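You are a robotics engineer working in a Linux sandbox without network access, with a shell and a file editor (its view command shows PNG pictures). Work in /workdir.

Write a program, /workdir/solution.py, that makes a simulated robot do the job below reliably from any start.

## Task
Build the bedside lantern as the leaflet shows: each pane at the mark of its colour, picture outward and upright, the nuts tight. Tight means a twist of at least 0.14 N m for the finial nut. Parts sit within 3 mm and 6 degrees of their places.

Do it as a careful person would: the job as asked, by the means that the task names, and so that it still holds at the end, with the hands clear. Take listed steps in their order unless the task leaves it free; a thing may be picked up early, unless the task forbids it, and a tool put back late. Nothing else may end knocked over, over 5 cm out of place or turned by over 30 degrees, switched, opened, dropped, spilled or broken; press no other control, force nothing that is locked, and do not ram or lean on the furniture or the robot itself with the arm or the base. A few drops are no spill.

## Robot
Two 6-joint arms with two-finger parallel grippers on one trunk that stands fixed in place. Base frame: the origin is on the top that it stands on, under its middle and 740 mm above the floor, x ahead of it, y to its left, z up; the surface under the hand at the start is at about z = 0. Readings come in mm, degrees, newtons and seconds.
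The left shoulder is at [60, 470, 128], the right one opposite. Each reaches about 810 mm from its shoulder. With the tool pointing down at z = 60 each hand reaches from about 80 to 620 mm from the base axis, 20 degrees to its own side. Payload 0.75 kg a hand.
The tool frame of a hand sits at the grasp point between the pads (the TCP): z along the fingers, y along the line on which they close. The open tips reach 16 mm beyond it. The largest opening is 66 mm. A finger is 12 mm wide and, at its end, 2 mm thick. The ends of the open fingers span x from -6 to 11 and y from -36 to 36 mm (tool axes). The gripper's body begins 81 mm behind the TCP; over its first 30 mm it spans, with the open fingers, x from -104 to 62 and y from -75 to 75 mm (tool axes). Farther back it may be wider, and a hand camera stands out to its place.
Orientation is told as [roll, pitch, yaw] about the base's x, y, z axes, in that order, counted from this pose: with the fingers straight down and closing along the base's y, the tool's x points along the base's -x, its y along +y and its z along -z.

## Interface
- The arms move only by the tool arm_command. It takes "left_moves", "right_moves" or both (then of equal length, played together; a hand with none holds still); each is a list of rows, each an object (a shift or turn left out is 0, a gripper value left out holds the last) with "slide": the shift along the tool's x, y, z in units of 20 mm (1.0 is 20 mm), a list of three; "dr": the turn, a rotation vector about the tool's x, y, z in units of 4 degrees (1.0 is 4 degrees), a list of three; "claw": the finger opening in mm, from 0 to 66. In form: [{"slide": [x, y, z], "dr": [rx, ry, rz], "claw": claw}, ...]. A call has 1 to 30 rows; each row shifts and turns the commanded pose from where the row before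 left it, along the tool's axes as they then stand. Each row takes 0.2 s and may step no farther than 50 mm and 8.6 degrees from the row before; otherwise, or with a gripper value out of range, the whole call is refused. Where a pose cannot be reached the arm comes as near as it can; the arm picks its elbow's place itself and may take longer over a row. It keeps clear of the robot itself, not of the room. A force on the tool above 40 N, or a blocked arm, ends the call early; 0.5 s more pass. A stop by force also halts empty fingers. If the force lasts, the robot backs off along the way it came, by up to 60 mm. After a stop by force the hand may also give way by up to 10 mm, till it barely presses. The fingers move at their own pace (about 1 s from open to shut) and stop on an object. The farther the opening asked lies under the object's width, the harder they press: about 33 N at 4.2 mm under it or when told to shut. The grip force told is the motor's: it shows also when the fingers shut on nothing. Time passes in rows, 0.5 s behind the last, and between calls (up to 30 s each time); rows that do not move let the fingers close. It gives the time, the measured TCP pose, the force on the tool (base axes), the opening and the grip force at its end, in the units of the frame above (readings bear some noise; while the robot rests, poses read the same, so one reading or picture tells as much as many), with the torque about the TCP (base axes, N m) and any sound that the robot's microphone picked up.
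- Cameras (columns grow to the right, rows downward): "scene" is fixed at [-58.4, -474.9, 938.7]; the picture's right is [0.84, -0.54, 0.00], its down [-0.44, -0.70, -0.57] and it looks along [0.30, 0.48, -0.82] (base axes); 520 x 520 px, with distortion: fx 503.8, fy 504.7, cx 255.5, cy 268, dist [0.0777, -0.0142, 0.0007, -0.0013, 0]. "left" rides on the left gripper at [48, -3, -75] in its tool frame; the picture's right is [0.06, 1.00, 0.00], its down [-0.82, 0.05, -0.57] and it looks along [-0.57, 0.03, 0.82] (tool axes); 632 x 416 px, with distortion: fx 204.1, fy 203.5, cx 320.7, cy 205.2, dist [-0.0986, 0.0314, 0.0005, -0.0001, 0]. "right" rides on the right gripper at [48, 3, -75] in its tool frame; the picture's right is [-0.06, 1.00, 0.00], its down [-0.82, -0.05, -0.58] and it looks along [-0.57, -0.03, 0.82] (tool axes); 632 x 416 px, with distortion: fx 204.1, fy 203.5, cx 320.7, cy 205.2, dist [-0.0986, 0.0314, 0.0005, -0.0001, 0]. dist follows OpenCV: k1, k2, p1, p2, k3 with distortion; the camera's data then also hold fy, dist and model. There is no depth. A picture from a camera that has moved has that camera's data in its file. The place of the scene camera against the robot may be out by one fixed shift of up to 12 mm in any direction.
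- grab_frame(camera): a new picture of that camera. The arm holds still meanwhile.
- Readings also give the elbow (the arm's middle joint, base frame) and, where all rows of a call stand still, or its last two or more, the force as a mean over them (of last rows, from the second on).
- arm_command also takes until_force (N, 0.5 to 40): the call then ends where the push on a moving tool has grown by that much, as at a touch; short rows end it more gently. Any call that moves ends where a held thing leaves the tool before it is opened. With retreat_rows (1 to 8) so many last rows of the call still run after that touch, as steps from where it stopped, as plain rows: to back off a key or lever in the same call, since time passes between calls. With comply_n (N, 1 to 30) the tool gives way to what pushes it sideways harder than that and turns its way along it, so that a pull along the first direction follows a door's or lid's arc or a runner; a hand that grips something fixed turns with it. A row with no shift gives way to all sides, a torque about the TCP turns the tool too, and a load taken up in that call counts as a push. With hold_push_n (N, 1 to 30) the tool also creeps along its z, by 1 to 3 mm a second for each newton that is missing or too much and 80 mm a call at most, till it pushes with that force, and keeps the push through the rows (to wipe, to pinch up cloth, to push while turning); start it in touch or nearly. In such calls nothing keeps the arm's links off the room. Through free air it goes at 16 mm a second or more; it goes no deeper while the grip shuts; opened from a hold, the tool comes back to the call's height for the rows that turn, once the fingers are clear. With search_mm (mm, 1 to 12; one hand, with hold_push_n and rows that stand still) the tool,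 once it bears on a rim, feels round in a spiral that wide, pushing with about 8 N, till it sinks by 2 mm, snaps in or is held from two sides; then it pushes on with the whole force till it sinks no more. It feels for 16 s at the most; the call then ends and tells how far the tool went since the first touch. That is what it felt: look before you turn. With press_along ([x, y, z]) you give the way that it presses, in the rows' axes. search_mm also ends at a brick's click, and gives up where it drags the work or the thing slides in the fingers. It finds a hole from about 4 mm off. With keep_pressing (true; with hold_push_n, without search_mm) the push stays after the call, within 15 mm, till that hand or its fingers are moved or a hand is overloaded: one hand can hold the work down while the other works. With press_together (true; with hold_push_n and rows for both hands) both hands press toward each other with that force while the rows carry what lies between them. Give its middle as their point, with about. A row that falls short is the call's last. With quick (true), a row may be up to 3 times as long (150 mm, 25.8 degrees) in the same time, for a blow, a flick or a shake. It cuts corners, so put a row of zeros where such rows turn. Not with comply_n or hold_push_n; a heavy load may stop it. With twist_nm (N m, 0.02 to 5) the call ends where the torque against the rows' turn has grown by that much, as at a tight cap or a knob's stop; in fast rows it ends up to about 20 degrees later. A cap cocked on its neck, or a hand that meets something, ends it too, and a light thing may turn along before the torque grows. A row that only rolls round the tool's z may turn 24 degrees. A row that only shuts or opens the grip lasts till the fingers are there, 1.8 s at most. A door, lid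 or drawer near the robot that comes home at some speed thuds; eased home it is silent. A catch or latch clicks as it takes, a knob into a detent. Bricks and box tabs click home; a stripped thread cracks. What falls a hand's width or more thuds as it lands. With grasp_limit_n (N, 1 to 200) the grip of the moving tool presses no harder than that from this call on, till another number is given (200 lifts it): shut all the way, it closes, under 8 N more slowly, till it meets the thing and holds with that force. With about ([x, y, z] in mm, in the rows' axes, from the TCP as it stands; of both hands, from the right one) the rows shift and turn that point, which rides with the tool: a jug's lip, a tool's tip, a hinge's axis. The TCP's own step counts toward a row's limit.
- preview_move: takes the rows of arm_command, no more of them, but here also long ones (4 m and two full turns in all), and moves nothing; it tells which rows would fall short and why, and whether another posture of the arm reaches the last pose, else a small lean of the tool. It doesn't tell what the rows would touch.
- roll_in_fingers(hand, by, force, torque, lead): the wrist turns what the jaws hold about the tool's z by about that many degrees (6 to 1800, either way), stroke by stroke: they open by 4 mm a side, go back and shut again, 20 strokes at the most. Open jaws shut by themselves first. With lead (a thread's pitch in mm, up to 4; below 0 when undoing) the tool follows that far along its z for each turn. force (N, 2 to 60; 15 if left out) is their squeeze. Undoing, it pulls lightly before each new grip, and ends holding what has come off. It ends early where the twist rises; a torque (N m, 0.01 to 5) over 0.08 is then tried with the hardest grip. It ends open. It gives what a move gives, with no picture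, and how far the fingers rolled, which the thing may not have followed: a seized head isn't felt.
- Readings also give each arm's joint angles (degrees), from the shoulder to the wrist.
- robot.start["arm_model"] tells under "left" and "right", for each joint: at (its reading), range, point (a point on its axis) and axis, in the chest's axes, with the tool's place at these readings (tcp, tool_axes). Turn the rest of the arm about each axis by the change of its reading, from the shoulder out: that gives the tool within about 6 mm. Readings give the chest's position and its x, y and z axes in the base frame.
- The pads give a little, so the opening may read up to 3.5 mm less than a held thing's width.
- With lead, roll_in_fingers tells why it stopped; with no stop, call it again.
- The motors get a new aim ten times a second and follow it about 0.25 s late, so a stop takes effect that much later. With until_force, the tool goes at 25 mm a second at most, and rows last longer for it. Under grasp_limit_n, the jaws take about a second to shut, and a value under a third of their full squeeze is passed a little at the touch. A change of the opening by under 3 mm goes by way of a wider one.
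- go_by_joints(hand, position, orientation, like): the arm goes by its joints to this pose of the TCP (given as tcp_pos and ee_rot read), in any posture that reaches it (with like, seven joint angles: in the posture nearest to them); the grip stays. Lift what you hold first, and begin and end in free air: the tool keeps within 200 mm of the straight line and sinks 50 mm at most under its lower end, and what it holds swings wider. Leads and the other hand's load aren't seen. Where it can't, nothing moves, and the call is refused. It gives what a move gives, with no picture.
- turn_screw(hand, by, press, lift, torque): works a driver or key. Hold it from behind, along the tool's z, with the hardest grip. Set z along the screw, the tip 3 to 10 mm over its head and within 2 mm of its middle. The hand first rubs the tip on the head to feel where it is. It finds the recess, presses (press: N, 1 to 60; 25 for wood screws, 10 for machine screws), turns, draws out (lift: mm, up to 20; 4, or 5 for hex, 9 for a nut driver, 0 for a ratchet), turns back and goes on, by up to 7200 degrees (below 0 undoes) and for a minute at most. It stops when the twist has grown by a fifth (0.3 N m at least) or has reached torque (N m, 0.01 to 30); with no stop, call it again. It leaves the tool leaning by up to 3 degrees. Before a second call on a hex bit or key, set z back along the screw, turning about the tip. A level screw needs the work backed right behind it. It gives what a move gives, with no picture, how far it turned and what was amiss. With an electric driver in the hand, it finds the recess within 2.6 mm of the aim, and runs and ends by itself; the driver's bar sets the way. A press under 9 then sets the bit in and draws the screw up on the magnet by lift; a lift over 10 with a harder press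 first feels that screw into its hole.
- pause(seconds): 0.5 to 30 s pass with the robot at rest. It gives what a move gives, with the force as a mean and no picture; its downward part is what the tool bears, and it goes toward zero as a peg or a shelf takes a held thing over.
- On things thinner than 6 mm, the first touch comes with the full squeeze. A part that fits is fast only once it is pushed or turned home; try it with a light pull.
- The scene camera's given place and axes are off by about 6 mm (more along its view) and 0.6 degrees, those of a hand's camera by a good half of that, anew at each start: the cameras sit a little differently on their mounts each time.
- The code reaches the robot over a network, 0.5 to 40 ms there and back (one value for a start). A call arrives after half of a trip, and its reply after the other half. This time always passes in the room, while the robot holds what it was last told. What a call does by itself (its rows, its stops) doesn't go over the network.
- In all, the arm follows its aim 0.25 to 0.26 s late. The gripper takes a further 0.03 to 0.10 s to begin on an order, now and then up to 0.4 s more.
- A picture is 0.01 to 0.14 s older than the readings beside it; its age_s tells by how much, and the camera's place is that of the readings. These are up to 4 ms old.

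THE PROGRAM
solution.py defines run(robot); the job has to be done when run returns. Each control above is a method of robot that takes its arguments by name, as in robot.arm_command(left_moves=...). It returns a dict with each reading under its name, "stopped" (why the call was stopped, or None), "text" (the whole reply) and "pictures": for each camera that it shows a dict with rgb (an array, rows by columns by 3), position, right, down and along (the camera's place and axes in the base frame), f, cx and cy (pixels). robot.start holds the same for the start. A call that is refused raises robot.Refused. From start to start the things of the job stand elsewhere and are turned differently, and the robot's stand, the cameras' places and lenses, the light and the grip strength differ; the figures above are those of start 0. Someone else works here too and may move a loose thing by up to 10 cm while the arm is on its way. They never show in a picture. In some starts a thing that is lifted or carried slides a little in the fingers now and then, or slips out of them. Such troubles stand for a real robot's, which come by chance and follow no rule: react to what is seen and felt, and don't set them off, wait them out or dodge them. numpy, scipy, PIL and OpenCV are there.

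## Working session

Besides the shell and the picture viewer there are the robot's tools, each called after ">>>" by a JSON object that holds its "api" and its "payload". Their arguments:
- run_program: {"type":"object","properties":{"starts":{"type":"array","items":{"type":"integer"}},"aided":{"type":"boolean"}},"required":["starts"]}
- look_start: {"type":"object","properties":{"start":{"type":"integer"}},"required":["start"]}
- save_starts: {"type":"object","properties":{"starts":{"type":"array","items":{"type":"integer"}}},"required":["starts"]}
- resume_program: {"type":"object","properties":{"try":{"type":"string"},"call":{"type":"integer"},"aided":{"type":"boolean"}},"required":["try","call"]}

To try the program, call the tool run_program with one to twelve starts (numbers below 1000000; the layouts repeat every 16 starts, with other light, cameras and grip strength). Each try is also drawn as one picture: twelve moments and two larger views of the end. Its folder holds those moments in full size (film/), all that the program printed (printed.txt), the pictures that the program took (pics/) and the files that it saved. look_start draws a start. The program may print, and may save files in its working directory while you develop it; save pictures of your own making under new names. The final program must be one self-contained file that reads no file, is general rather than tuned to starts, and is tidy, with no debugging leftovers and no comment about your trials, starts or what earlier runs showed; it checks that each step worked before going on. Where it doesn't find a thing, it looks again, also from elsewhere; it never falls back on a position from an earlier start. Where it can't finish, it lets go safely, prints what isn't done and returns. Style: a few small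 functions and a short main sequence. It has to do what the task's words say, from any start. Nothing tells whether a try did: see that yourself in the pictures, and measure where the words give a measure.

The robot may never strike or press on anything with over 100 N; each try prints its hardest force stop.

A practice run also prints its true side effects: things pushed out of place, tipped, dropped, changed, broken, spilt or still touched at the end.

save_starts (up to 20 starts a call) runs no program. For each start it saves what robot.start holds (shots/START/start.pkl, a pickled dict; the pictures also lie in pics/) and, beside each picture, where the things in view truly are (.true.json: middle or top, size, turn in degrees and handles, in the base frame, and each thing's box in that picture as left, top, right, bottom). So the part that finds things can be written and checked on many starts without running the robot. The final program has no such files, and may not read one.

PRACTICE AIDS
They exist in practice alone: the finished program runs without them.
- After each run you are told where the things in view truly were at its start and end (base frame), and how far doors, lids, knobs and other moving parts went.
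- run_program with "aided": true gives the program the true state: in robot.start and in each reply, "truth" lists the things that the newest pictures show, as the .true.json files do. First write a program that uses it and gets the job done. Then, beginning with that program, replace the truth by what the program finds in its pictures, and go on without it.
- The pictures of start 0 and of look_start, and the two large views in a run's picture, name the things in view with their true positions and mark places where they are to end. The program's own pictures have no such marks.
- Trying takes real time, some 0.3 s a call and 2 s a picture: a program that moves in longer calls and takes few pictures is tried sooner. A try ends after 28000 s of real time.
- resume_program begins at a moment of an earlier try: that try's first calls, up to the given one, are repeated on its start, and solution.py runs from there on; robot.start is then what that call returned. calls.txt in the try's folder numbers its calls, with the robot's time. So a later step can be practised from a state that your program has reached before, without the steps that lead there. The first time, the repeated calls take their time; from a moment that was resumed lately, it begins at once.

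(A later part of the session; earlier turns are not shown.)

```bash
cd /workdir; cat src/h_steps.py
```

```text
# ---------------------------------------------------------------- the steps of the leaflet

SIDES = [pose(turn=90 * k * Z) for k in range(4)]
SEATED, TIGHT, WRIST_FRICTION = 0.09, 0.185, 0.03  # twists in N m
RUNNING_GRIP, FIRM_GRIP = pose((0.9, 0, 9)), pose((3, 0, 8))  # near the wrist's axis, and full on the pads
SLAB = Shape([box((-80, -80, 5), (80, 80, BASE_TOP))], spacing=10)


def work_site(arms, base):
    """The nearest place to which the base can slide so that it stands firm and an arm can turn each nut."""
    scene = base.scene

    def drawback(shift):
        rods = moved(shifted(base.world, shift), np.vstack(fourfold([(PITCH, PITCH, 0)])))
        reach = max(min(norm((rod - arm.root[:3, 3])[:2]) for arm in arms) for rod in rods)
        overhang = (abs(moved(inv(scene.board), rods)[:, :2]) - BOARD_SIZE / 2).max()
        aside = norm(rods.mean(0)[:2] - (225, 8))
        return 3 * max(reach - 512, 0) + 2.5 * max(overhang + 13, 0) + 0.4 * aside + 0.05 * norm(shift) + 8 * shift.any()

    def room(shift):
        others = [thing for thing in scene.things if base not in (thing, thing.parent) and thing.parent is not arms[0].tool
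                  and thing.parent is not arms[1].tool]
        return min(gap_between(SLAB, shifted(base.world, shift), thing.shape, thing.world) for thing in others)

    shifts = [np.array([x, y, 0]) for x in range(-160, 161, 8) for y in range(-96, 97, 8)]
    return next(base.world[:3, 3] + shift for shift in sorted(shifts, key=drawback) if not shift.any()
                or all(room(share * shift) > min(18, room(0 * shift) - 1 + 15 * share) for share in np.linspace(1, 0.1, 7)))


def slide_base(arm, candle, seat):
    """Slides the base toward the work site by the seated candle, as far as it goes easily."""
    base, ways = seat.parent, []
    site = work_site((arm, arm.other), base)
    while (way := (site - base.world[:3, 3]) * (1, 1, 0)) @ way > 6 ** 2 and norm(seat.offset(candle)[:2]) < 4:
        ways.append(norm(way))
        if len(ways) > 4 and ways[-5] - ways[-1] < 8:
            break
        arm.other.park()
        before, height = candle.world[:3, 3], seat.offset(candle)[2]
        level = height + (-1 if height > 1.5 else np.clip((arm.force[2] - 4) / 4, 0, 2))
        arm.slide(shifted(seat.above(0), unit(way) * min(norm(way), 12) + level * Z) @ inv(candle.local))
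        base.local = shifted(base.local, (candle.world[:3, 3] - before) * (1, 1, 0))
        base.loosen((3, 3, 1, 1, 1, 2))
        look(arm.photo(), [base, candle])
    if ways and norm(seat.offset(candle)) > 2.5:
        draw_out(arm, candle, seat)
        set_down(arm, candle, seat)


def hover_around(arm, nut, grip):
    """Keeps the open hand plumb around a nut on its rod, with the fingertips a little clear of the frame."""
    base = nut.parent
    for _ in range(4):
        tool = inv(base.world) @ arm.tool.world
        pads, lean = (tool @ grip)[:3, 3], np.cross(tool[:3, 2], -Z) / RAD
        error = np.r_[nut.local[:2, 3], FRAME_TOP + 12] - pads
        if np.all(abs(error) < (2, 2, 1.5)) and norm(lean) < 1:
            return
        arm.slide(base.world @ pose(pads + 0.8 * error, lean) @ pose(-pads) @ tool)


def new_stroke(arm, nut, seat, thread, grip):
    """Lets go of a nut that has this much thread left, winds the wrist back and takes the nut again."""
    base = seat.parent
    arm.relax()
    arm.grip(36)
    nut.put(base, shifted(seat.local, (FRAME_TOP + max(thread, 0) - seat.local[2, 3]) * Z), np.divide(SNUG, 2))
    if moved(inv(base.world), arm.tool.world[:3, 3])[2] < FRAME_TOP + 19:
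        arm.shift(4 * Z)
    arm.roll(-160)
    base.loosen((2, 2, 0.1, 0.1, 0.1, 1.5))
    if not any(track(hand.photo(), base) for hand in (arm, arm.other)):
        raise Mishap("the base is not where it was")
    hover_around(arm, nut, grip)
    pads = arm.tool.world @ grip
    arm.steer(grip, shifted(pads, nut.world[:3, 3] - pads[:3, 3]), 0.6)
    arm.grip(0)
    if not holds(arm, nut):
        raise Mishap("the nut is not between the fingers")


def turn_nut(arm, nut, base, thread):
    """One stroke of the last joint, quick while much thread is left. Gives the thread left and the twist reached."""
    twists, narrowest = [0, 0, 0], arm.gap
    while arm.aim[5] < 159:
        step = min(QUICK if thread > 1.5 + (QUICK > 50) * 0.7 else 5 if max(twists[-6:]) > SEATED else 15, 160 - arm.aim[5])
        turned = arm.roll(arm.aim[5] + step)
        thread -= turned * step / 360 * THREAD
        tips_clear = moved(inv(base.world), arm.tool.world[:3, 3])[2] > FRAME_TOP + 17.5
        if not (turned and tips_clear and holds(arm, nut)):
            break
        twists.append(arm.twist - WRIST_FRICTION)
        narrowest = min(narrowest, arm.gap)
        slipping = arm.gap > narrowest + 0.5  # the nut's corners force the fingers apart
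        if np.mean(twists[-3:]) > (SEATED if slipping else TIGHT):
            break
    return thread, np.convolve(twists, np.ones(3) / 3).max()


QUICK = 45


def tighten(arm, nut, seat):
    """Turns the nut down in strokes, bearing on it so that it does not draw the lantern's corner up."""
    thread, needed = min(seat.offset(nut)[2] + seat.local[2, 3] - FRAME_TOP, 5.2), TIGHT
    arm.relax()
    for _ in range(16):
        arm.press()
        thread, twist = turn_nut(arm, nut, seat.parent, thread)
        if twist > needed and thread < 1.5:
            return nut.put(seat.parent, shifted(seat.local, (FRAME_TOP - seat.local[2, 3]) * Z), SNUG)
        if twist > SEATED:  # weak fingers slip a little earlier, but still over the twist that is asked for
            needed = max(needed - 0.012, 0.15)
        new_stroke(arm, nut, seat, thread, FIRM_GRIP if twist > SEATED else RUNNING_GRIP)
    raise Mishap("a nut turns without getting tight")


def farthest_first(arm, seats):
    return sorted(seats, key=lambda seat: -arm.range_to(seat.above(0)))


def mount_candle(arms, base, candle):
    bring(arms, base, candle, Place(base, pose(SOCKET * Z), BASE_TOP - SOCKET, plumb=True), finish=slide_base)


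def mount_posts(arms, base, posts):
    rods = farthest_first(arms[0], [Place(base, side @ pose((PITCH, PITCH, SOCKET)), ROD_TOP - SOCKET) for side in SIDES])
    for index, post in enumerate(posts):
        bring(arms, base, post, rods[index], rods[index + 1:])


def mount_panes(arms, base, panes):
    panes = {Place(base, side @ pose((PITCH, 0, BASE_TOP)), FRAME_SEAT - BASE_TOP): pane for side, pane in zip(SIDES, panes)}
    slots = farthest_first(arms[0], panes)
    for index, slot in enumerate(slots):
        bring(arms, base, panes[slot], slot, [stop.turned(angle) for stop in slots[index + 1:] for angle in (0, 180)])


def mount_frame(arms, base, frame):
    bring(arms, base, frame, Place(base, pose(FRAME_SEAT * Z), ROD_TOP - FRAME_SEAT))


def mount_nuts(arms, base, nuts):
    rods = [Place(base, side @ pose((PITCH, PITCH, ROD_TOP - NUT_SINK)), NUT_SINK, plumb=True) for side in SIDES]
    ledges = [Place(base, side @ pose((PITCH + 3, 0, FRAME_TOP + 1))) for side in SIDES]
    while rods:  # the rod that is hardest to reach first
        rod = max(rods, key=lambda rod: min(arm.range_to(rod.above(0)) for arm in arms))
        arm = min(arms, key=lambda arm: arm.range_to(rod.above(0)))
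        nut = min((nut for nut in nuts if nut.parent is not base), key=lambda nut: arm.range_to(nut.world))
        bring(arms, base, nut, rod, ledges, tighten)
        rods.remove(rod)


def mount_roof(arms, base, roof):
    seat = Place(base, pose((FRAME_TOP - 6) * Z), 6)
    for _ in range(4):
        bring(arms, base, roof, seat)
        locate(arms, roof)
        if seat.has(roof):
            return
        print("Trying again: the roof is not seated.")
    raise Failure("the roof does not sit in the top frame")


def take_stock(arms):
    """Finds the base and, in the leaflet's order, the parts for each step."""
    scene = arms[0].scene
    base, photos = Node(scene, scene.table, pose((0, 0, -500)), shape=BASE, name="base"), []
    for _ in range(2):
        photos += survey(arms)
        if find_base(photos, base):
            break
    else:
        raise Failure("the base is not to be found")
    posts, panes, frame = find_jig(photos, scene)
    roof, candle = find_loose(photos, scene, ROOF, "roof"), find_loose(photos, scene, CANDLE, "candle")
    nuts = [find_loose(photos, scene, NUT, "nut") for _ in SIDES]
    return base, (candle, posts, panes, frame, nuts, roof)


STEPS = {"candle": mount_candle, "posts": mount_posts, "panes": mount_panes, "top frame": mount_frame,
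         "nuts": mount_nuts, "roof": mount_roof}


def wake(robot):
    """Both arms, raised clear of whatever may stand on the table."""
    scene = Scene()
    arms = [Arm(robot, scene, name) for name in ("left", "right")]
    for arm, other in (arms, arms[::-1]):
        arm.other = other
        arm.slide(arm.raised(arm.tool.world, max(0, 260 - arm.tool.world[2, 3])))
    return arms


def run(robot):
    arms, to_do = wake(robot), list(STEPS)
    try:
        base, parts = take_stock(arms)
        for (name, step), part in zip(STEPS.items(), parts):
            step(arms, base, part)
            to_do.remove(name)
        print("The lantern is built.")
    except (Failure, robot.Refused) as failure:
        print(f"Stopped: {failure}. Not done: {', '.join(to_do)}.")
    for arm in arms:
        with contextlib.suppress(Mishap, robot.Refused):
            arm.park()
```

```bash
cd /workdir; cat src/g_handle.py
```

```text
# ---------------------------------------------------------------- picking and placing

def holds(arm, thing):
    return abs(arm.gap + 1.2 - thing.grasp.width) < min(thing.grasp.width / 2, 4)


def check_hold(arm, thing, guided=False):
    """Measures from both hands how the thing sits in the fingers, where it may have slid or, unless guided, swung."""
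    if not holds(arm, thing):
        raise Mishap(f"the {thing.name} is not between the fingers")
    photos, pad = [arm.photo(), arm.other.photo()], arm.tool.world @ pose(PAD)
    down, swing = unit(-pad[2, :3] * (1, 0, 1)), 6 * (thing.shape.radius > 40 and not guided)
    freedom = adjoint(inv(thing.world) @ pad) @ np.transpose([[*4 * down, 0, 0, 0], [0, 0, 0, *swing * Y]])

    def fit(slide, angle, cov):
        shares, frame = joint_fit(photos, thing, pad @ pose(slide * down, angle * Y) @ inv(pad) @ thing.world, cov)
        return sum(share - 0.35 for share in shares) - 0.002 * (slide + abs(angle)), frame

    found, frame = max((fit(slide, angle, spread(SNUG) + freedom @ freedom.T)
                        for slide in (0, 12, 24) if slide < thing.shape.radius / 2 for angle in {0, *leans(2.5 * swing)}), key=first)
    if found > fit(0, 0, spread(SNUG))[0] + 0.15:
        thing.put(arm.tool, inv(arm.tool.world) @ frame, SNUG)
    thing.loosen(np.divide(SNUG, 2))
    look(photos[0], [thing])
    if thing.shape is PANE:  # its own hand sees it only edge on
        thing.loosen((0, swing / 6, 1, swing / 6, 0, 0))
    look(photos[1], [thing])


def take_hold(arm, thing, grasp, place):
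    """Closes the fingers on the thing where it rests."""
    def hand(height):
        return shifted(thing.world @ grasp.tool, height * Z)

    thing.grasp = grasp
    thing.put(place.parent, place.local, (1, 1, 1, 0.7, 0.7, 1), place.depth)
    top = height_over_pads(thing.shape, thing.world, hand(0))
    arm.travel(hand(top + HOVER), grasp.opening)
    for height in (top + 20, top + 10, 8):
        if height != top + 10:
            photo = arm.photo()
            look(photo)
            if look(photo, [thing]).get(thing, 1) < 0.3:
                raise Mishap(f"the {thing.name} is not where it was")
        arm.slide(hand(height))
    for _ in range(4):
        arm.steer(pose(PAD), hand(0) @ pose(PAD), 1)
        if (height := arm.tool.world[2, 3] - hand(0)[2, 3]) < 1.2:
            break
        arm.shift(-height * Z)
        if arm.force[2] > 11 or arm.stopped:  # a fingertip has touched down
            arm.relax()
            break
    if arm.tool.world[2, 3] > hand(7)[2, 3]:
        raise Mishap(f"the hand does not get down to the {thing.name}")
    arm.grip(0)
    if not holds(arm, thing):
        raise Mishap(f"the fingers have missed the {thing.name}")
    place.local = thing.local
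    centred = unpose(inv(arm.tool.world) @ hand(0)) * (1, 0, 1, 0, 1, 0)
    thing.put(arm.tool, nudged(np.eye(4), centred) @ inv(grasp.tool), (0.8, 0.8, 0.8, 1, 1, 1))


def move_along(arm, thing, place, height):
    """Moves the held thing along its guides to a height over its place. Gives how far over that it stays."""
    drop = place.offset(thing)[2] - height
    if place.depth and drop > 0 and height > max(place.depth - 7, -2):
        arm.dip(drop)
    else:
        arm.shift(-drop * place.parent.world[:3, 2])
    return place.offset(thing)[2] - height


def draw_out(arm, thing, place, height=HOVER):
    """Lifts the held thing straight out of its guides."""
    arm.relax()
    while (rest := place.depth + height - place.offset(thing)[2]) > 6:
        if move_along(arm, thing, place, place.offset(thing)[2] + min(rest, 30)) < -22 or arm.stopped:
            raise Mishap(f"the {thing.name} does not come free")


def watch(arm, thing, target, poses):
    """Brings the idle arm's camera to where it sees the held thing from the side, clear of the other arm's poses."""
    busy = [part for tool in poses for part in arm.other.body(arm.other.solve(tool), 66)]
    across, best = heading(poses[0][:3, 1]), 30 if thing.shape is PANE else 70
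    azimuths = (-45, -60, -30, -90, -120) if arm.side > 0 else (135, 120, 45, 60, 30, 90)
    azimuths = sorted(azimuths, key=lambda azimuth: abs(abs((azimuth - across + 90) % 180 - 90) - best) + 4 * azimuths.index(azimuth))
    for azimuth, distance, dip in itertools.product(azimuths, (220, 280, 340), (20, 35)):
        view = gaze(arm, target, azimuth, dip, distance)
        if (arm.reaches(view) and gap_among(arm.body(arm.solve(view), 66), busy) > 45
                and arm.clearance(arm.solve(view), 66) > 20 and arm.route(view, 66)):
            return arm.travel(view, 66)


def observe(arm, thing, place):
    """Looks from both hands at what stands around the thing's place."""
    parent = place.parent
    around = [part for part in arm.scene.things if part.parent is parent and norm(part.local[:2, 3] - place.local[:2, 3]) < 140]
    photos = [arm.photo(), arm.other.photo()]
    if parent.shape is BASE:
        parent.loosen((1, 1, 0.1, 0.1, 0.1, 0.5))
        if not any([track(photo, parent) for photo in photos]):
            raise Mishap("the base is not where it was")
    look(photos[0], around)
    look(photos[1], [*around, thing])


def lower(arm, thing, place, goal, free_force, aside=0):
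    """Lowers the held thing step by step to a height over its place. Tells if it got there without resistance."""
    lag, wiggled = 0, False
    while (height := place.offset(thing)[2]) > goal + 1:
        drop, over_guides = np.clip(height / 2, 3, 22), height - place.depth
        if place.depth and over_guides > 1:
            target = arm.before_dip(place.above(place.depth, aside), over_guides)
            arm.steer(thing.local, target, 0.4 + 0.04 * max(over_guides - 3, 0) ** 2)
            height, drop = place.offset(thing)[2], max(over_guides / 2, 3)
        lag += move_along(arm, thing, place, max(goal - 1, height - drop))
        if lag > 16 or (lag > 2 and arm.force[2] > free_force + 5) or arm.stopped:
            if wiggled or height < 2.5 or not place.depth:
                return False
            arm.wiggle()
            lag, wiggled = lag - height + place.offset(thing)[2], True
    return True


def insert(arm, thing, place, aside):
    """One try to lower the held thing into its guides, aiming a little aside. Tells if it is home."""
    depth, free_force = place.depth, 5
    for height in (22, 14, 8):
        if place.offset(thing)[2] > depth + height:
            arm.slide(arm.before_dip(place.above(depth, aside), height) @ inv(thing.local))
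            free_force = max(free_force, arm.force[2])
    observe(arm, thing, place)
    for goal in [depth - step for step in (5, 16) if depth - step > 8] + [-10]:
        free = lower(arm, thing, place, goal, free_force, aside)
        observe(arm, thing, place)
        check_hold(arm, thing, guided=place.offset(thing)[2] < depth / 2)
        if not free or tilt(inv(place.above(0)) @ thing.world) > 3:
            break
    offset = abs(place.offset(thing))
    return offset[2] < 2.8 and norm(offset[:2]) < (6 if depth > 100 else 4) if depth else offset[2] < 8


def feel_frame(arm, nut, seat):
    """Touches the top frame beside a rod with the held nut. Gives the joint angles at the touch."""
    beside = Place(seat.parent, shifted(seat.local, seat.local[:3, 3] * (-0.38, -0.05, -1) + FRAME_TOP * Z))
    observe(arm, nut, beside)
    arm.slide(beside.above(18) @ inv(nut.local))
    lower(arm, nut, beside, -10, 5)
    arm.press()
    angles = arm.joints.angles
    draw_out(arm, nut, beside)
    return angles


def on_thread(arm, seat, touch):
    """Tells if the rod has entered the held nut, by how much higher the hand stands than at the touch of the frame."""
    arm.press()
    rise = (arm.tool.world - arm.tool_at(touch))[:3, 3] @ seat.parent.world[:3, 2]
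    return FRAME_TOP + rise - seat.local[2, 3] < NUT_SINK / 2 + 0.2


def set_down(arm, thing, place):
    """Brings the held thing to rest at a place, and sees that it is home."""
    def hand(height):
        return place.above(height) @ inv(thing.local)

    depth = place.depth
    if place.parent.shape is BASE and place.local[2, 3] + depth + HOVER < ROD_TOP:
        arm.travel(arm.raised(hand(depth + HOVER), 110))
        observe(arm, thing, place)
    arm.travel(arm.raised(hand(depth), HOVER))
    if depth:
        poses = [hand(height) @ pose(turn=roll * Z) for height in (0, depth / 2, depth + HOVER)
                 for roll in range(0, 360, 45 if thing.shape is NUT else 360)]
        watch(arm.other, thing, place.above(depth + 15)[:3, 3], poses)
    for attempt in range(10):
        if attempt:
            draw_out(arm, thing, place, 28)
        aside = moved(pose(turn=137 * attempt * Z), 0.6 * math.sqrt(max(attempt - 1, 0)) * X)
        touch = feel_frame(arm, thing, place) if depth and thing.shape is NUT else None
        observe(arm, thing, place)
        check_hold(arm, thing)
        with contextlib.suppress(Mishap):  # a part that misses may tip the lantern, until it is lifted again
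            if insert(arm, thing, place, aside) and (touch is None or on_thread(arm, place, touch)):
                return
    raise Mishap(f"the {thing.name} does not go in")


def release(arm, thing, place):
    """Lets go and draws the hand away."""
    arm.relax()
    arm.grip(thing.grasp.opening)
    if thing.parent is arm.tool:
        thing.put(place.parent, place.local, (0.5, 0.5, 1, 0.4, 0.4, 1.5), place.depth)
    start = arm.tool.world
    for height in (10, max(height_over_pads(thing.shape, thing.world, start), 0) + 30):
        arm.slide(shifted(start, height * Z))


def back_off(arm, thing, start, end):
    """After a mishap: sets the thing down wherever that works, if it is still held, and frees the hand."""
    def nearest():
        return min(places, key=lambda place: norm(place.offset(thing)))

    places = [start, end]
    if thing.parent is arm.tool and holds(arm, thing):
        spots = sorted((easiest_hold(thing, arm, thing.grasp, spot) for spot in free_spots(thing)), key=first)
        for place in [start, *[spot for effort, spot in spots[:3] if effort < np.inf], end, start]:
            with contextlib.suppress(Mishap):
                draw_out(arm, thing, nearest())
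                places.append(place)
                set_down(arm, thing, place)
                break
    release(arm, thing, nearest())


def bring(arms, base, thing, seat, stops=(), finish=None):
    """Mounts the thing on its seat, with new grips at stops as needed, and tries again after a mishap."""
    failed = []
    for _ in range(12):
        loose = thing.parent is thing.scene.table
        if loose:
            locate(arms, thing)
        reached = seat.has(thing)
        arm, grasp, start, end, last = plan(arms, thing, seat, [*stops, *(free_spots(thing) if loose else ())], failed)
        try:
            arm.other.park()
            take_hold(arm, thing, grasp, start)
            if not reached:
                draw_out(arm, thing, start)
                check_hold(arm, thing)
                set_down(arm, thing, end)
            if last and finish:
                finish(arm, thing, end)
            release(arm, thing, end)
            if last:
                return
        except Mishap as mishap:
            print(f"Trying again: {mishap}.")
            failed.append((arm, grasp))
            back_off(arm, thing, start, end)
            locate(arms, base)
            if thing.parent is not thing.scene.table:
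                locate(arms, thing)
    raise Failure(f"the {thing.name} could not be mounted")
```

```bash
cd /workdir; cat src/f_plan.py; cat src/e_look.py
```

```text
# ---------------------------------------------------------------- planning how to carry a part

PAD, HOVER, REGRIP = np.array([3, 0, 11]), 35, 90


class Grasp:
    """A way to hold a part: the tool's pose in the part's frame, and the width between the fingers."""

    def __init__(self, point, yaw, lean, width, cost=0, pad=PAD, roll=0):
        self.tool = pointing(point, yaw, lean) @ pose(turn=roll * Z) @ pose(-pad)
        self.width, self.opening, self.cost = width, width + 16, abs(lean) + cost


def leans(*angles):
    return [sign * angle for angle in angles for sign in (1, -1)]


GRASPS = {
    POST: [Grasp((0, 0, 85), 0, lean, 22) for lean in (0, *leans(10, 20, 30, 40), 50)],
    PANE: [Grasp((0, aside, 85), yaw, lean, 3, abs(aside))
           for yaw in (90, 270) for lean in (0, *leans(10, 20, 30, 40)) for aside in (0, 15, -15)],
    FRAME: [Grasp((54.5, 0, 3), yaw, lean, 41) for yaw in (90, 270) for lean in (0, *leans(10, 20, 30))],
    NUT: [Grasp((0, 0, 9), 0, 0, 19.5, pad=9.5 * Z),
          *(Grasp((0, 0, 8.5), 0, lean, 19.5, pad=PAD + 2 * Z) for lean in leans(20, 40, 70, 90, 116, 140))],
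    CANDLE: [Grasp((0, 0, 18), 0, 0, 38), *(Grasp((0, 0, 21), 0, lean, 38) for lean in leans(20, 40, 50, 70, 115)),
             *(Grasp((0, 0, 14), 0, lean, 38) for lean in leans(80, 90)),
             *(Grasp((0, 0, 6), 0, lean, 38, 40, PAD + 3 * Z) for lean in leans(90)),
             *(Grasp((0, 0, 19), 0, 90, 38, 60, PAD + 13 * Z, roll) for roll in leans(90))],
    ROOF: [Grasp((0, 0, 35), yaw, lean, 12) for yaw in range(0, 90, 15) for lean in (0, *leans(15, 30))],
}
SYMMETRY = {POST: 4, PANE: 1, FRAME: 4, NUT: 24, CANDLE: 24, ROOF: 4}


class Place:
    """A pose on a parent where a part can rest. For `depth` above it the part is guided."""

    def __init__(self, parent, local, depth=0, plumb=False):
        self.parent, self.local, self.depth, self.plumb = parent, local, depth, plumb

    def above(self, height, aside=0):
        return self.parent.world @ shifted(self.local, height * Z + aside)

    def offset(self, thing):
        return moved(inv(self.parent.world), thing.world[:3, 3]) - self.local[:3, 3]

    def has(self, thing):
        return np.all(abs(self.offset(thing) + 2 * Z) < (3, 3, 4.5)) and tilt(inv(self.above(0)) @ thing.world) < (3 if thing.shape.radius > 40 else 8)

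    def turned(self, angle):
        return Place(self.parent, self.local @ pose(turn=angle * Z), self.depth, self.plumb)


def strain(arm, tool):
    """How awkward a pose is for the arm; infinite if it is out of reach."""
    angles = arm.solve(tool)
    room = np.minimum(angles - LOWEST, HIGHEST - angles)
    return np.inf if room.min() < 0 else np.clip((20, 20, 30, 100, 15, 80) - room, 0, None) @ (1, 1, 1.2, 0.3, 1, 0.2)


def height_over_pads(shape, place, tool):
    return moved(place, shape.points)[:, 2].max() - moved(tool, PAD)[2]


def easiest_hold(thing, arm, grasp, place):
    """The least effort of holding the thing at a place, and the place turned as the part's symmetry allows for that."""
    options, best = [], (np.inf, place)
    for angle in range(0, 360, 360 // SYMMETRY[thing.shape]) if not (place.plumb and grasp.cost) else ():
        turned = place.turned(angle)
        low = turned.above(0) @ grasp.tool
        effort = strain(arm, low)
        if effort < np.inf:
            top = shifted(low, (max(place.depth, height_over_pads(thing.shape, turned.above(0), low)) + HOVER) * Z)
            unwound = 0.6 * (arm.solve(top)[5] - LOWEST[5]) if place.plumb and thing.shape is NUT else 0
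            options.append((effort + strain(arm, top) + unwound, turned, low, top))
    for effort, turned, low, top in sorted(options, key=first):
        if effort >= best[0]:
            break
        tips, *body = arm.body(arm.solve(low), grasp.opening)
        body += arm.body(arm.solve(top), grasp.opening) + arm.body(arm.solve(between(low, top, 0.5)), grasp.opening)[1:]
        if ((leeway := thing.scene.clearance([tips], [thing])) > -3 and (room := thing.scene.clearance(body, [thing])) > -1
                and gap_among(body, arm.other.body(arm.other.solve(arm.other.home), 66)) > 48):
            best = min(best, (effort + np.clip((1 - leeway, 18 - room, 5 - room), 0, None) @ (40, 6, 60), turned), key=first)
    return best


def plan(arms, thing, seat, stops, failed):
    """Arm, grasp, start and end of the first leg of the easiest way to the seat, by way of two stops at most."""
    hold = functools.lru_cache(None)(functools.partial(easiest_hold, thing))
    start, ends = Place(thing.parent, thing.local, thing.depth), [(0, seat)]
    ways = list(itertools.product(arms, GRASPS[thing.shape]))

    def onward(way):
        best = (np.inf, None)
        for rest, end in ends:
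            if rest < best[0]:
                best = min(best, (rest + hold(*way, end)[0], end), key=first)
        return best[0] + way[1].cost + 30 * failed.count(way), best[1]

    legs = [(np.inf,)]
    for stage in range(3):
        for way in ways:
            if hold(*way, start)[0] < np.inf:
                effort, end = onward(way)
                legs.append((effort + hold(*way, start)[0] + REGRIP * stage, way, end))
        if stage == 2 or min(legs, key=first)[0] < REGRIP * (stage + 1.3):
            break
        rests = [(rest, way) for way in ways if (rest := onward(way)[0]) < np.inf]
        ends = sorted(((min(rest + hold(*way, stop)[0] for rest, way in rests), stop) for stop in stops if rests), key=first)
    if min(legs, key=first)[0] == np.inf:
        raise Failure(f"no arm can bring the {thing.name} to its place")
    _, way, end = min(legs, key=first)
    return (*way, hold(*way, start)[1], hold(*way, end)[1], end is seat)


def free_spots(thing):
    """Places on the board and the table where the thing can be set down for a new grip."""
    scene, room, spots = thing.scene, thing.shape.radius + 12, []
    others = [(other.shape, inv(other.world)) for other in scene.things if other is not thing]
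    others += [(shape, inv(place)) for shape, place in scene.fixtures if shape not in (TABLE, BOARD)]
    for column, row in itertools.product(range(3, 12), range(-9, 10)) if thing.shape is not PANE else ():
        point = np.array([40 * column, 40 * row, 25])
        if (scene.floor(point, room) == scene.floor(point, -room)
                and all(shape.distances(moved(frame, point)) > room for shape, frame in others)):
            ground = pose((*point[:2], scene.floor(point) + 1))
            fallen = FALLEN.get(thing.shape, [])[::3] if tilt(thing.world) > 60 and column % 2 and row % 2 else []
            spots += [Place(scene.table, ground @ attitude) for attitude in (pose(), *fallen)]
    return spots


# ---------------------------------------------------------------- looking

def look(photo, things=None):
    """Updates the estimate from a photo. Gives the share of edges found for each thing in view."""
    eye, scene = photo.eye[:3, 3], photo.arm.scene
    things = things or [thing for thing in scene.things if thing.parent not in scene.things and thing.shape.radius > 50]
    ranges = {thing: norm(thing.world[:3, 3] - eye) / thing.shape.radius for thing in things}
    with photo.recalled():
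        found = {thing: scene.measure(photo, thing) for thing in sorted(things, key=ranges.get) if ranges[thing] < 28}
    return {thing: share for thing, share in found.items() if share is not None}


PLAY_OF_BASE = {0: np.zeros(6), 0.04: (3, 3, 0.5, 0.7, 0.7, 2), 0.08: (7, 7, 1, 1.5, 1.5, 4), 0.16: (15, 15, 1, 1.5, 1.5, 10)}


def track(photo, base):
    """Measures the base, which may have slid or tipped as far as a better fit makes up for. Tells if it is seen."""
    scene, edges, best = base.scene, base.scene.visible_edges(photo, base, base.world), (0.5, np.zeros(6))
    with photo.recalled():
        frame, cov = inv(photo.eye) @ base.world, scene.relation(photo.arm.camera, base)[1]
        for handicap, slack in PLAY_OF_BASE.items():
            if len(edges) > 120 and best[0] + handicap < 0.87:
                best = max(best, (fit_edges(photo, frame, edges, cov + spread(slack))[2] - handicap, slack), key=first)
        base.loosen(best[1])
        return (scene.measure(photo, base, edges, 0.5) or 0) >= 0.5


def measure_mount(photo):
    """Finds the camera's place on the gripper from the outline of the open fingers."""
    shares = np.linspace(0.05, 0.95, 12)[:, None]
    edges = np.vstack([np.stack([finger[a] + shares * (finger[b] - finger[a]), 0 * shares + (finger[b] - finger[a]) / 12], 1)
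                       for finger in fingers(photo.gap) for a, b in ((0, 2), (1, 3), (0, 1))])
    return photo.arm.scene.measure(photo, photo.arm.tool, edges, 0.6)


def gaze(arm, target, azimuth, dip, distance, roll=0):
    """The tool pose at which the camera sees the target in the free part of its picture."""
    turn = pointing((0, 0, 0), azimuth, 90 - dip)
    eye = target - distance * turn[:3, 2]
    turn = turn @ pose(turn=roll * Z) @ pose(turn=10 * Y)
    return shifted(turn, eye - turn[:3, :3] @ arm.camera.local[:3, 3])


def best_fit(photo, thing, guesses, slack):
    """Fits the thing from each of several poses. Gives the largest share of edges found, and that fit's pose."""
    eye, fits = photo.eye, [(0, guesses[0])]
    for guess in guesses:
        edges = thing.scene.visible_edges(photo, thing, guess)
        if len(edges) >= 12:
            step, _, found = fit_edges(photo, inv(eye) @ guess, edges, spread(slack))
            fits.append((found, nudged(guess, step)))
    return max(fits, key=first)


# ---------------------------------------------------------------- finding things by their colours

CELL = 3
GRID = np.stack(np.meshgrid(np.arange(-60, 680, CELL), np.arange(-560, 640, CELL), 0, indexing="ij"), -1)[:, :, 0]
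MARKS = ("green", "blue", "red", "yellow")
COLOURS = {  # hue, its tolerance, least saturation, least and greatest brightness against the surroundings
    "green": (112, 30, 0.25, 0.25, 9), "blue": (218, 25, 0.2, 0.25, 9), "red": (5, 12, 0.5, 0.6, 9),
    "yellow": (44, 10, 0.55, 0.7, 9), "wood": (16, 16, 0.22, 0.08, 0.85), "brass": (41, 9, 0.55, 0.15, 9)}

POSTS_IN_JIG = [pose((-120, 140 + 66 * k, BOARD_TOP)) for k in range(4)]
PANES_IN_JIG = [pose((x, y, BOARD_TOP), -1.5 * Y) @ pose(turn=180 * Z) for x in (-20, 100) for y in (170, 305)]
FRAME_IN_JIG = pose((65, -205, 21))
RACKS = Shape([moved(place, box((-8, -45, 0), (8, 45, 16))) for place in PANES_IN_JIG]
              + [moved(FRAME_IN_JIG, box((-75, -75, -12), (75, 75, -6)))], spacing=20)
POST_PLACES = np.array([place[:3, 3] for place in POSTS_IN_JIG])

PATTERNS = {  # colour, height, weight, and the points where to look for it
    BASE: [(colour, BOARD_TOP + BASE_TOP, weight, moved(pose(turn=90 * k * Z), points)) for k, colour in enumerate(MARKS)
           for weight, points in ((0.25, box((68, -15, 0), (72, 15, 0))[::2]), (-0.25, [(45, 0, 0), (95, 0, 0)]))],
    BOARD: [("wood", 29, 0.5, circle(57, 0, 8, FRAME_IN_JIG[:2, 3])), ("wood", 29, -0.25, circle(12, 0, 4, FRAME_IN_JIG[:2, 3])),
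            ("wood", 29, -0.25, circle(105, 0, 8, FRAME_IN_JIG[:2, 3])),
            ("wood", 110, 0.5, POST_PLACES), ("wood", 110, -0.5, POST_PLACES + 33 * Y)],
    ROOF: [("wood", 16, 0.6, circle(42, 0, 4)), ("wood", 16, -0.6, circle(62, 0, 8)), ("brass", 40, 0.5, circle(3, 0, 4))],
    CANDLE: [("white", 38, 2, circle(11, 0, 8)), ("white", 38, -2, circle(34, 0, 12))],
    FRAME: [("wood", 20, 1, circle(57, 0, 8)), ("wood", 20, -0.5, circle(12, 0, 4)), ("wood", 20, -0.5, circle(105, 0, 8))],
    POST: [("wood", height, weight, circle(radius, 0, 4)) for height in (60, 110) for weight, radius in ((0.5, 4), (-0.5, 30))],
    NUT: [("brass", 15, 1, circle(4, 0, 4)), ("brass", 15, -1, circle(24, 0, 8))],
    "lying post": [("wood", 24, 1, [(x, 0, 0) for x in range(-48, 49, 16)]), ("wood", 24, -0.6, box((-40, -30, 0), (40, 30, 0))),
                   ("wood", 24, -0.4, [(-78, 0, 0), (78, 0, 0)])],
}
PATTERN_YAWS = {BASE: range(0, 360, 6), BOARD: range(-10, 11, 2), ROOF: range(0, 90, 10), FRAME: range(0, 90, 6),
                "lying post": range(0, 180, 6)}


def coloured(photo, colour):
    """How much each pixel has of this colour."""
    hue, saturation, value = cv2.split(cv2.cvtColor(photo.rgb.astype(np.float32), cv2.COLOR_RGB2HSV))
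    value = value / np.percentile(value[photo.free > 0], 80)
    if colour == "white":
        return np.float32(value * (1 - saturation)).clip(0.5)
    middle, tolerance, least, darkest, brightest = COLOURS[colour]
    return np.float32((abs((hue - middle + 180) % 360 - 180) < tolerance) & (saturation > least)
                      & (darkest < value) & (value < brightest))


def plan_view(photos, colour, height):
    """For each cell of the grid, how much of this colour the photos show at this height over it."""
    total, views = 0.03 * (colour == "white"), 0.05
    for photo in photos:
        points = moved(inv(photo.eye), GRID + height * Z)
        weight = photo.shows(points) * np.minimum(1, (380 / norm(points, axis=-1)) ** 3)
        total += weight * cv2.remap(coloured(photo, colour), np.float32(photo.pixels(points)), None, cv2.INTER_LINEAR)
        views += weight
    view = np.float32(total / views)
    return cv2.GaussianBlur(cv2.dilate(view, np.ones((3, 3))) if colour in MARKS else view, (0, 0), 0.8)


def spot(photos, shape, penalty=0, level=0):
    """The score and the pose on the table, or at a level over it, at which a shape's pattern of colours fits best."""
    keys = {(colour, height) for colour, height, _, _ in PATTERNS[shape]}
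    views = {(colour, height): plan_view(photos, colour, height + level) for colour, height in keys}
    options = []
    for yaw in PATTERN_YAWS.get(shape, [0]):
        score = sum(weight / len(points) * np.roll(views[colour, height], -cells, (0, 1))
                    for colour, height, weight, points in PATTERNS[shape]
                    for cells in (moved(pose(turn=yaw * Z), points)[:, :2] / CELL).round().astype(int)) - penalty
        cell = np.unravel_index(score.argmax(), score.shape)
        options.append((score[cell], pose(GRID[cell] + level * Z, yaw * Z)))
    return max(options, key=first)


def taken(scene, sought=None, height=20):
    """The cells of the grid on which other things stand."""
    placed = [(thing.shape, thing.world) for thing in scene.things if sought not in (thing, thing.parent)] + scene.fixtures
    return sum(shape.distances(moved(inv(place), GRID + height * Z)) < (14 if shape is NUT else 10) for shape, place in placed) > 0


def on_floor(scene, place):
    return shifted(place, scene.floor(place[:3, 3]) * Z)


# ---------------------------------------------------------------- taking stock

SURVEY = (  # for the right arm: the point looked at, azimuth, dip, distance and roll
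    (280, 20, 65, 50, 380, 0), (280, 20, 90, 45, 380, 60), (280, 20, 45, 48, 380, 80), (280, 10, 42, 55, 380, 0),
    (280, 20, 65, 42, 400, -70), (280, 20, 95, 50, 380, -50), (280, -40, 65, 65, 330, 0), (140, -60, 100, 65, 340, 0),
    (420, -230, 30, 65, 330, 0), (430, -400, 5, 65, 330, 0), (250, -330, 40, 85, 320, 0))
PANE_HUES = {"green": 90, "blue": 200, "red": 22, "yellow": 47}


def survey(arms):
    """Photos of the whole table from both hands."""
    photos = []
    for arm in arms:
        arm.other.park()
        for x, y, azimuth, dip, distance, roll in SURVEY:
            with contextlib.suppress(Mishap):
                arm.travel(gaze(arm, (x, -arm.side * y, 20), -arm.side * azimuth, dip, distance, -arm.side * roll), 66)
                photos.append(arm.photo())
                measure_mount(photos[-1])
    return photos


def find_base(photos, base):
    """Finds the base by its four marks, and ties each photo that shows it well to it."""
    sightings = sorted(((*spot([photo], BASE), photo) for photo in photos), key=first, reverse=True)
    base.put(base.scene.table, shifted(sightings[0][1], BOARD_TOP * Z), (40, 40, 3, 2, 2, 10))
    tied = 0
    for _, rough, photo in sightings[:16]:
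        found, frame = best_fit(photo, base, [shifted(rough, BOARD_TOP * Z)], (6, 6, 12, 3, 3, 3))
        if found > 0.65:
            base.scene.hint(photo, base, frame, (2, 2, 3, 1, 1, 1))
            look(photo)
            tied += 1
    return tied >= 2


def pane_hue(photos, pane):
    """The usual hue along the border of a pane's face."""
    face = np.array([(0, y, z) for y in (-38, 38) for z in range(35, 110, 10)] + [(0, y, 105) for y in range(-30, 31, 10)])
    pixels = []
    for photo in photos:
        points, eye = moved(pane.world, face), photo.eye
        for other in pane.scene.things:
            if other is not pane:
                points = points[~other.shape.hides(moved(inv(other.world), points), moved(inv(other.world), eye[:3, 3]))]
        points = moved(inv(eye), points)
        columns, rows = photo.pixels(points[photo.shows(points)]).round().astype(int).T
        pixels += list(photo.rgb[rows, columns])
    return np.median((cv2.cvtColor(np.float32([pixels]), cv2.COLOR_RGB2HSV)[0, :, 0] + 40) % 360) - 40


def find_jig(photos, scene):
    """Finds the board on which the posts, the panes and the top frame stand ready, and tells the panes apart."""
    score, board = spot(photos, BOARD)
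    if score < 0.4:
        raise Failure("the posts and the top frame are not to be seen")
    jig = Node(scene, scene.table, board, (4, 4, 0.3, 0.05, 0.05, 1))
    posts = [Node(scene, jig, place, (1, 1, 0.3, 0.3, 0.3, 1), POST, "post") for place in POSTS_IN_JIG]
    panes = [Node(scene, jig, place, (1, 1, 0.3, 0.3, 1, 1), PANE, "pane") for place in PANES_IN_JIG]
    frame = Node(scene, jig, FRAME_IN_JIG, (1, 1, 0.3, 0.3, 0.3, 1), FRAME, "top frame")
    for part in posts + panes:
        part.depth = 16
    for photo in photos:
        look(photo)
    scene.board = jig.world
    scene.fixtures += [(shape, jig.world) for shape in (BOARD, RACKS, LEAFLET)]
    hues = {pane: pane_hue(photos, pane) for pane in panes}
    panes = min(itertools.permutations(panes),
                key=lambda order: sum((hues[pane] - PANE_HUES[colour]) ** 2 for pane, colour in zip(order, MARKS)))
    for pane, colour in zip(panes, MARKS):
        pane.name = colour + " pane"
    return posts, panes, frame


def find_loose(photos, scene, shape, name):
    return Node(scene, scene.table, on_floor(scene, spot(photos, shape, taken(scene))[1]), ASKEW, shape, name)


def photos_of(arm, target, distance):
    """Photos of a point from up to three sides."""
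    outward, photos = heading(target - arm.root[:3, 3]), []
    for turn in (-50, 50, 0):
        for share, back, dip in itertools.product((1, 0.5), (0, 50, 120), (50, 65, 35, 80) if turn else (70, 55, 40, 85)):
            view = gaze(arm, target, outward + turn * share, dip, distance + back)
            if arm.reaches(view) and arm.clearance(arm.solve(view), 66, alone=True) > 20:
                arm.travel(view, 66)
                photos.append(arm.photo())
                break
    return photos


def joint_fit(photos, thing, frame, cov, least_seen=0):
    """Fits the thing to several photos at once. Gives the share of edges found in each that shows it, and the pose."""
    for scale in (1, 0.6, 0.3):
        views = [(photo, inv(photo.eye) @ frame, thing.scene.visible_edges(photo, thing, frame)) for photo in photos]
        views = [view for view in views if len(view[2]) >= max(12, least_seen)]
        if views:
            frame = nudged(frame, coarse_step(views, cov * scale ** 2))
    return [best_fit(view[0], thing, [frame], (0.6, 0.6, 0.6, 0.3, 0.3, 0.3))[0] for view in views], frame


def lying(height, lean, middle):
    return [pose(height * Z, yaw * Z) @ pose(turn=lean * Y) @ pose(-middle * Z) for yaw in range(0, 360, 20)]


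SNUG, LEVEL, ASKEW = (0.6, 0.6, 0.6, 0.5, 0.5, 0.5), (3, 3, 3, 0.3, 0.3, 6), (5, 5, 5, 7, 7, 6)
TURNED = [pose(turn=yaw * Z) for yaw in range(0, 90, 15)]
STANDING = {CANDLE: [pose()], NUT: [pose()], ROOF: TURNED, FRAME: TURNED, POST: TURNED}
FALLEN = {CANDLE: lying(19, 90, 20), NUT: lying(10, 116, 9), POST: lying(11, 90, 60)}


def fit_at(photos, thing, guess):
    """Tries the ways in which the thing may stand or lie at this place. Gives the best one's score, pose and slack."""
    shape, fits = thing.shape, []
    ground = pose((*moved(guess, shape.middle)[:2], moved(guess, shape.points)[:, 2].min()))
    standing = [ground @ attitude for attitude in STANDING.get(shape, ())]
    fallen = [ground @ attitude for attitude in FALLEN.get(shape, ())]
    others = [(other.shape, other.world) for other in thing.scene.things if other.shape is shape and other is not thing]
    for frames, slack, bonus in (([guess, *standing, *fallen], ASKEW, 0), (standing, LEVEL, 0.07)):
        for shares, frame in (joint_fit(photos, thing, frame, spread(slack), shape.radius / 2) for frame in frames):
            possible = len(shares) > 1 and gap_among([(shape, frame)], others) > -3
            fits.append((np.mean(shares) + bonus if possible else 0, frame, slack))
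    return max(fits, key=first)


def whereabouts(photos, thing, barred):
    """Poses at which the photos suggest that a thing has got to: on the table or, for a nut, on the top frame."""
    scene = thing.scene
    patterns = [POST, "lying post"] if thing.shape is POST else [thing.shape] if thing.shape in PATTERNS else []
    places = [on_floor(scene, spot(photos, pattern, barred | taken(scene, thing))[1]) for pattern in patterns]
    for frame in (other.world for other in scene.things if other.shape is FRAME and thing.shape is NUT):
        level = frame[2, 3] + FRAME_HEIGHT
        beyond = FRAME.distances(moved(inv(frame), GRID + level * Z)) > 2
        score, place = spot(photos, NUT, barred | beyond | taken(scene, thing, level + 12), level - BOARD_TOP / 2)
        places += [shifted(place, BOARD_TOP / 2 * Z)] * int(score > 0.3)
    return places


def inspect(arms, thing):
    """Looks closely at the thing's supposed place and around it, and finds how it stands or lies. Tells if it is there."""
    scene, middle = thing.scene, moved(thing.world, thing.shape.middle)
    arm = min(arms, key=lambda arm: arm.range_to(pose(middle)))
    photos = photos_of(arm, middle, 150 + thing.shape.radius)
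    for photo in photos if thing.parent.shape is BASE else ():
        track(photo, thing.parent)
    found, frame, slack = fit_at(photos, thing, thing.world)
    doubtful = found < (0.55 if thing.parent.shape is BASE else 0.85)
    for place in whereabouts(photos, thing, norm((GRID - middle)[..., :2], axis=-1) > 130) if doubtful else ():
        spotted = fit_at(photos, thing, place)
        if spotted[0] > found + 0.07:
            found, frame, slack = spotted
    if found < 0.52:
        return False
    if norm(frame[:3, 3] - thing.world[:3, 3]) > 7:
        thing.parent, thing.depth = scene.table, 0
    thing.put(thing.parent, inv(thing.parent.world) @ frame, np.divide(slack, 3), thing.depth)
    for photo in photos:
        look(photo, [thing])
    return True


def locate(arms, thing):
    """Finds the thing where it is supposed to be or, failing that, anywhere on the table."""
    if inspect(arms, thing):
        return
    photos, barred = survey(arms), np.zeros(GRID.shape[:2], bool)
    for _ in range(3):
        for place in whereabouts(photos, thing, barred):
            thing.put(thing.scene.table, place, ASKEW)
            if inspect(arms, thing):
                return
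            barred |= norm((GRID - place[:3, 3])[..., :2], axis=-1) < 30
    raise Failure(f"the {thing.name} is not to be found")
```

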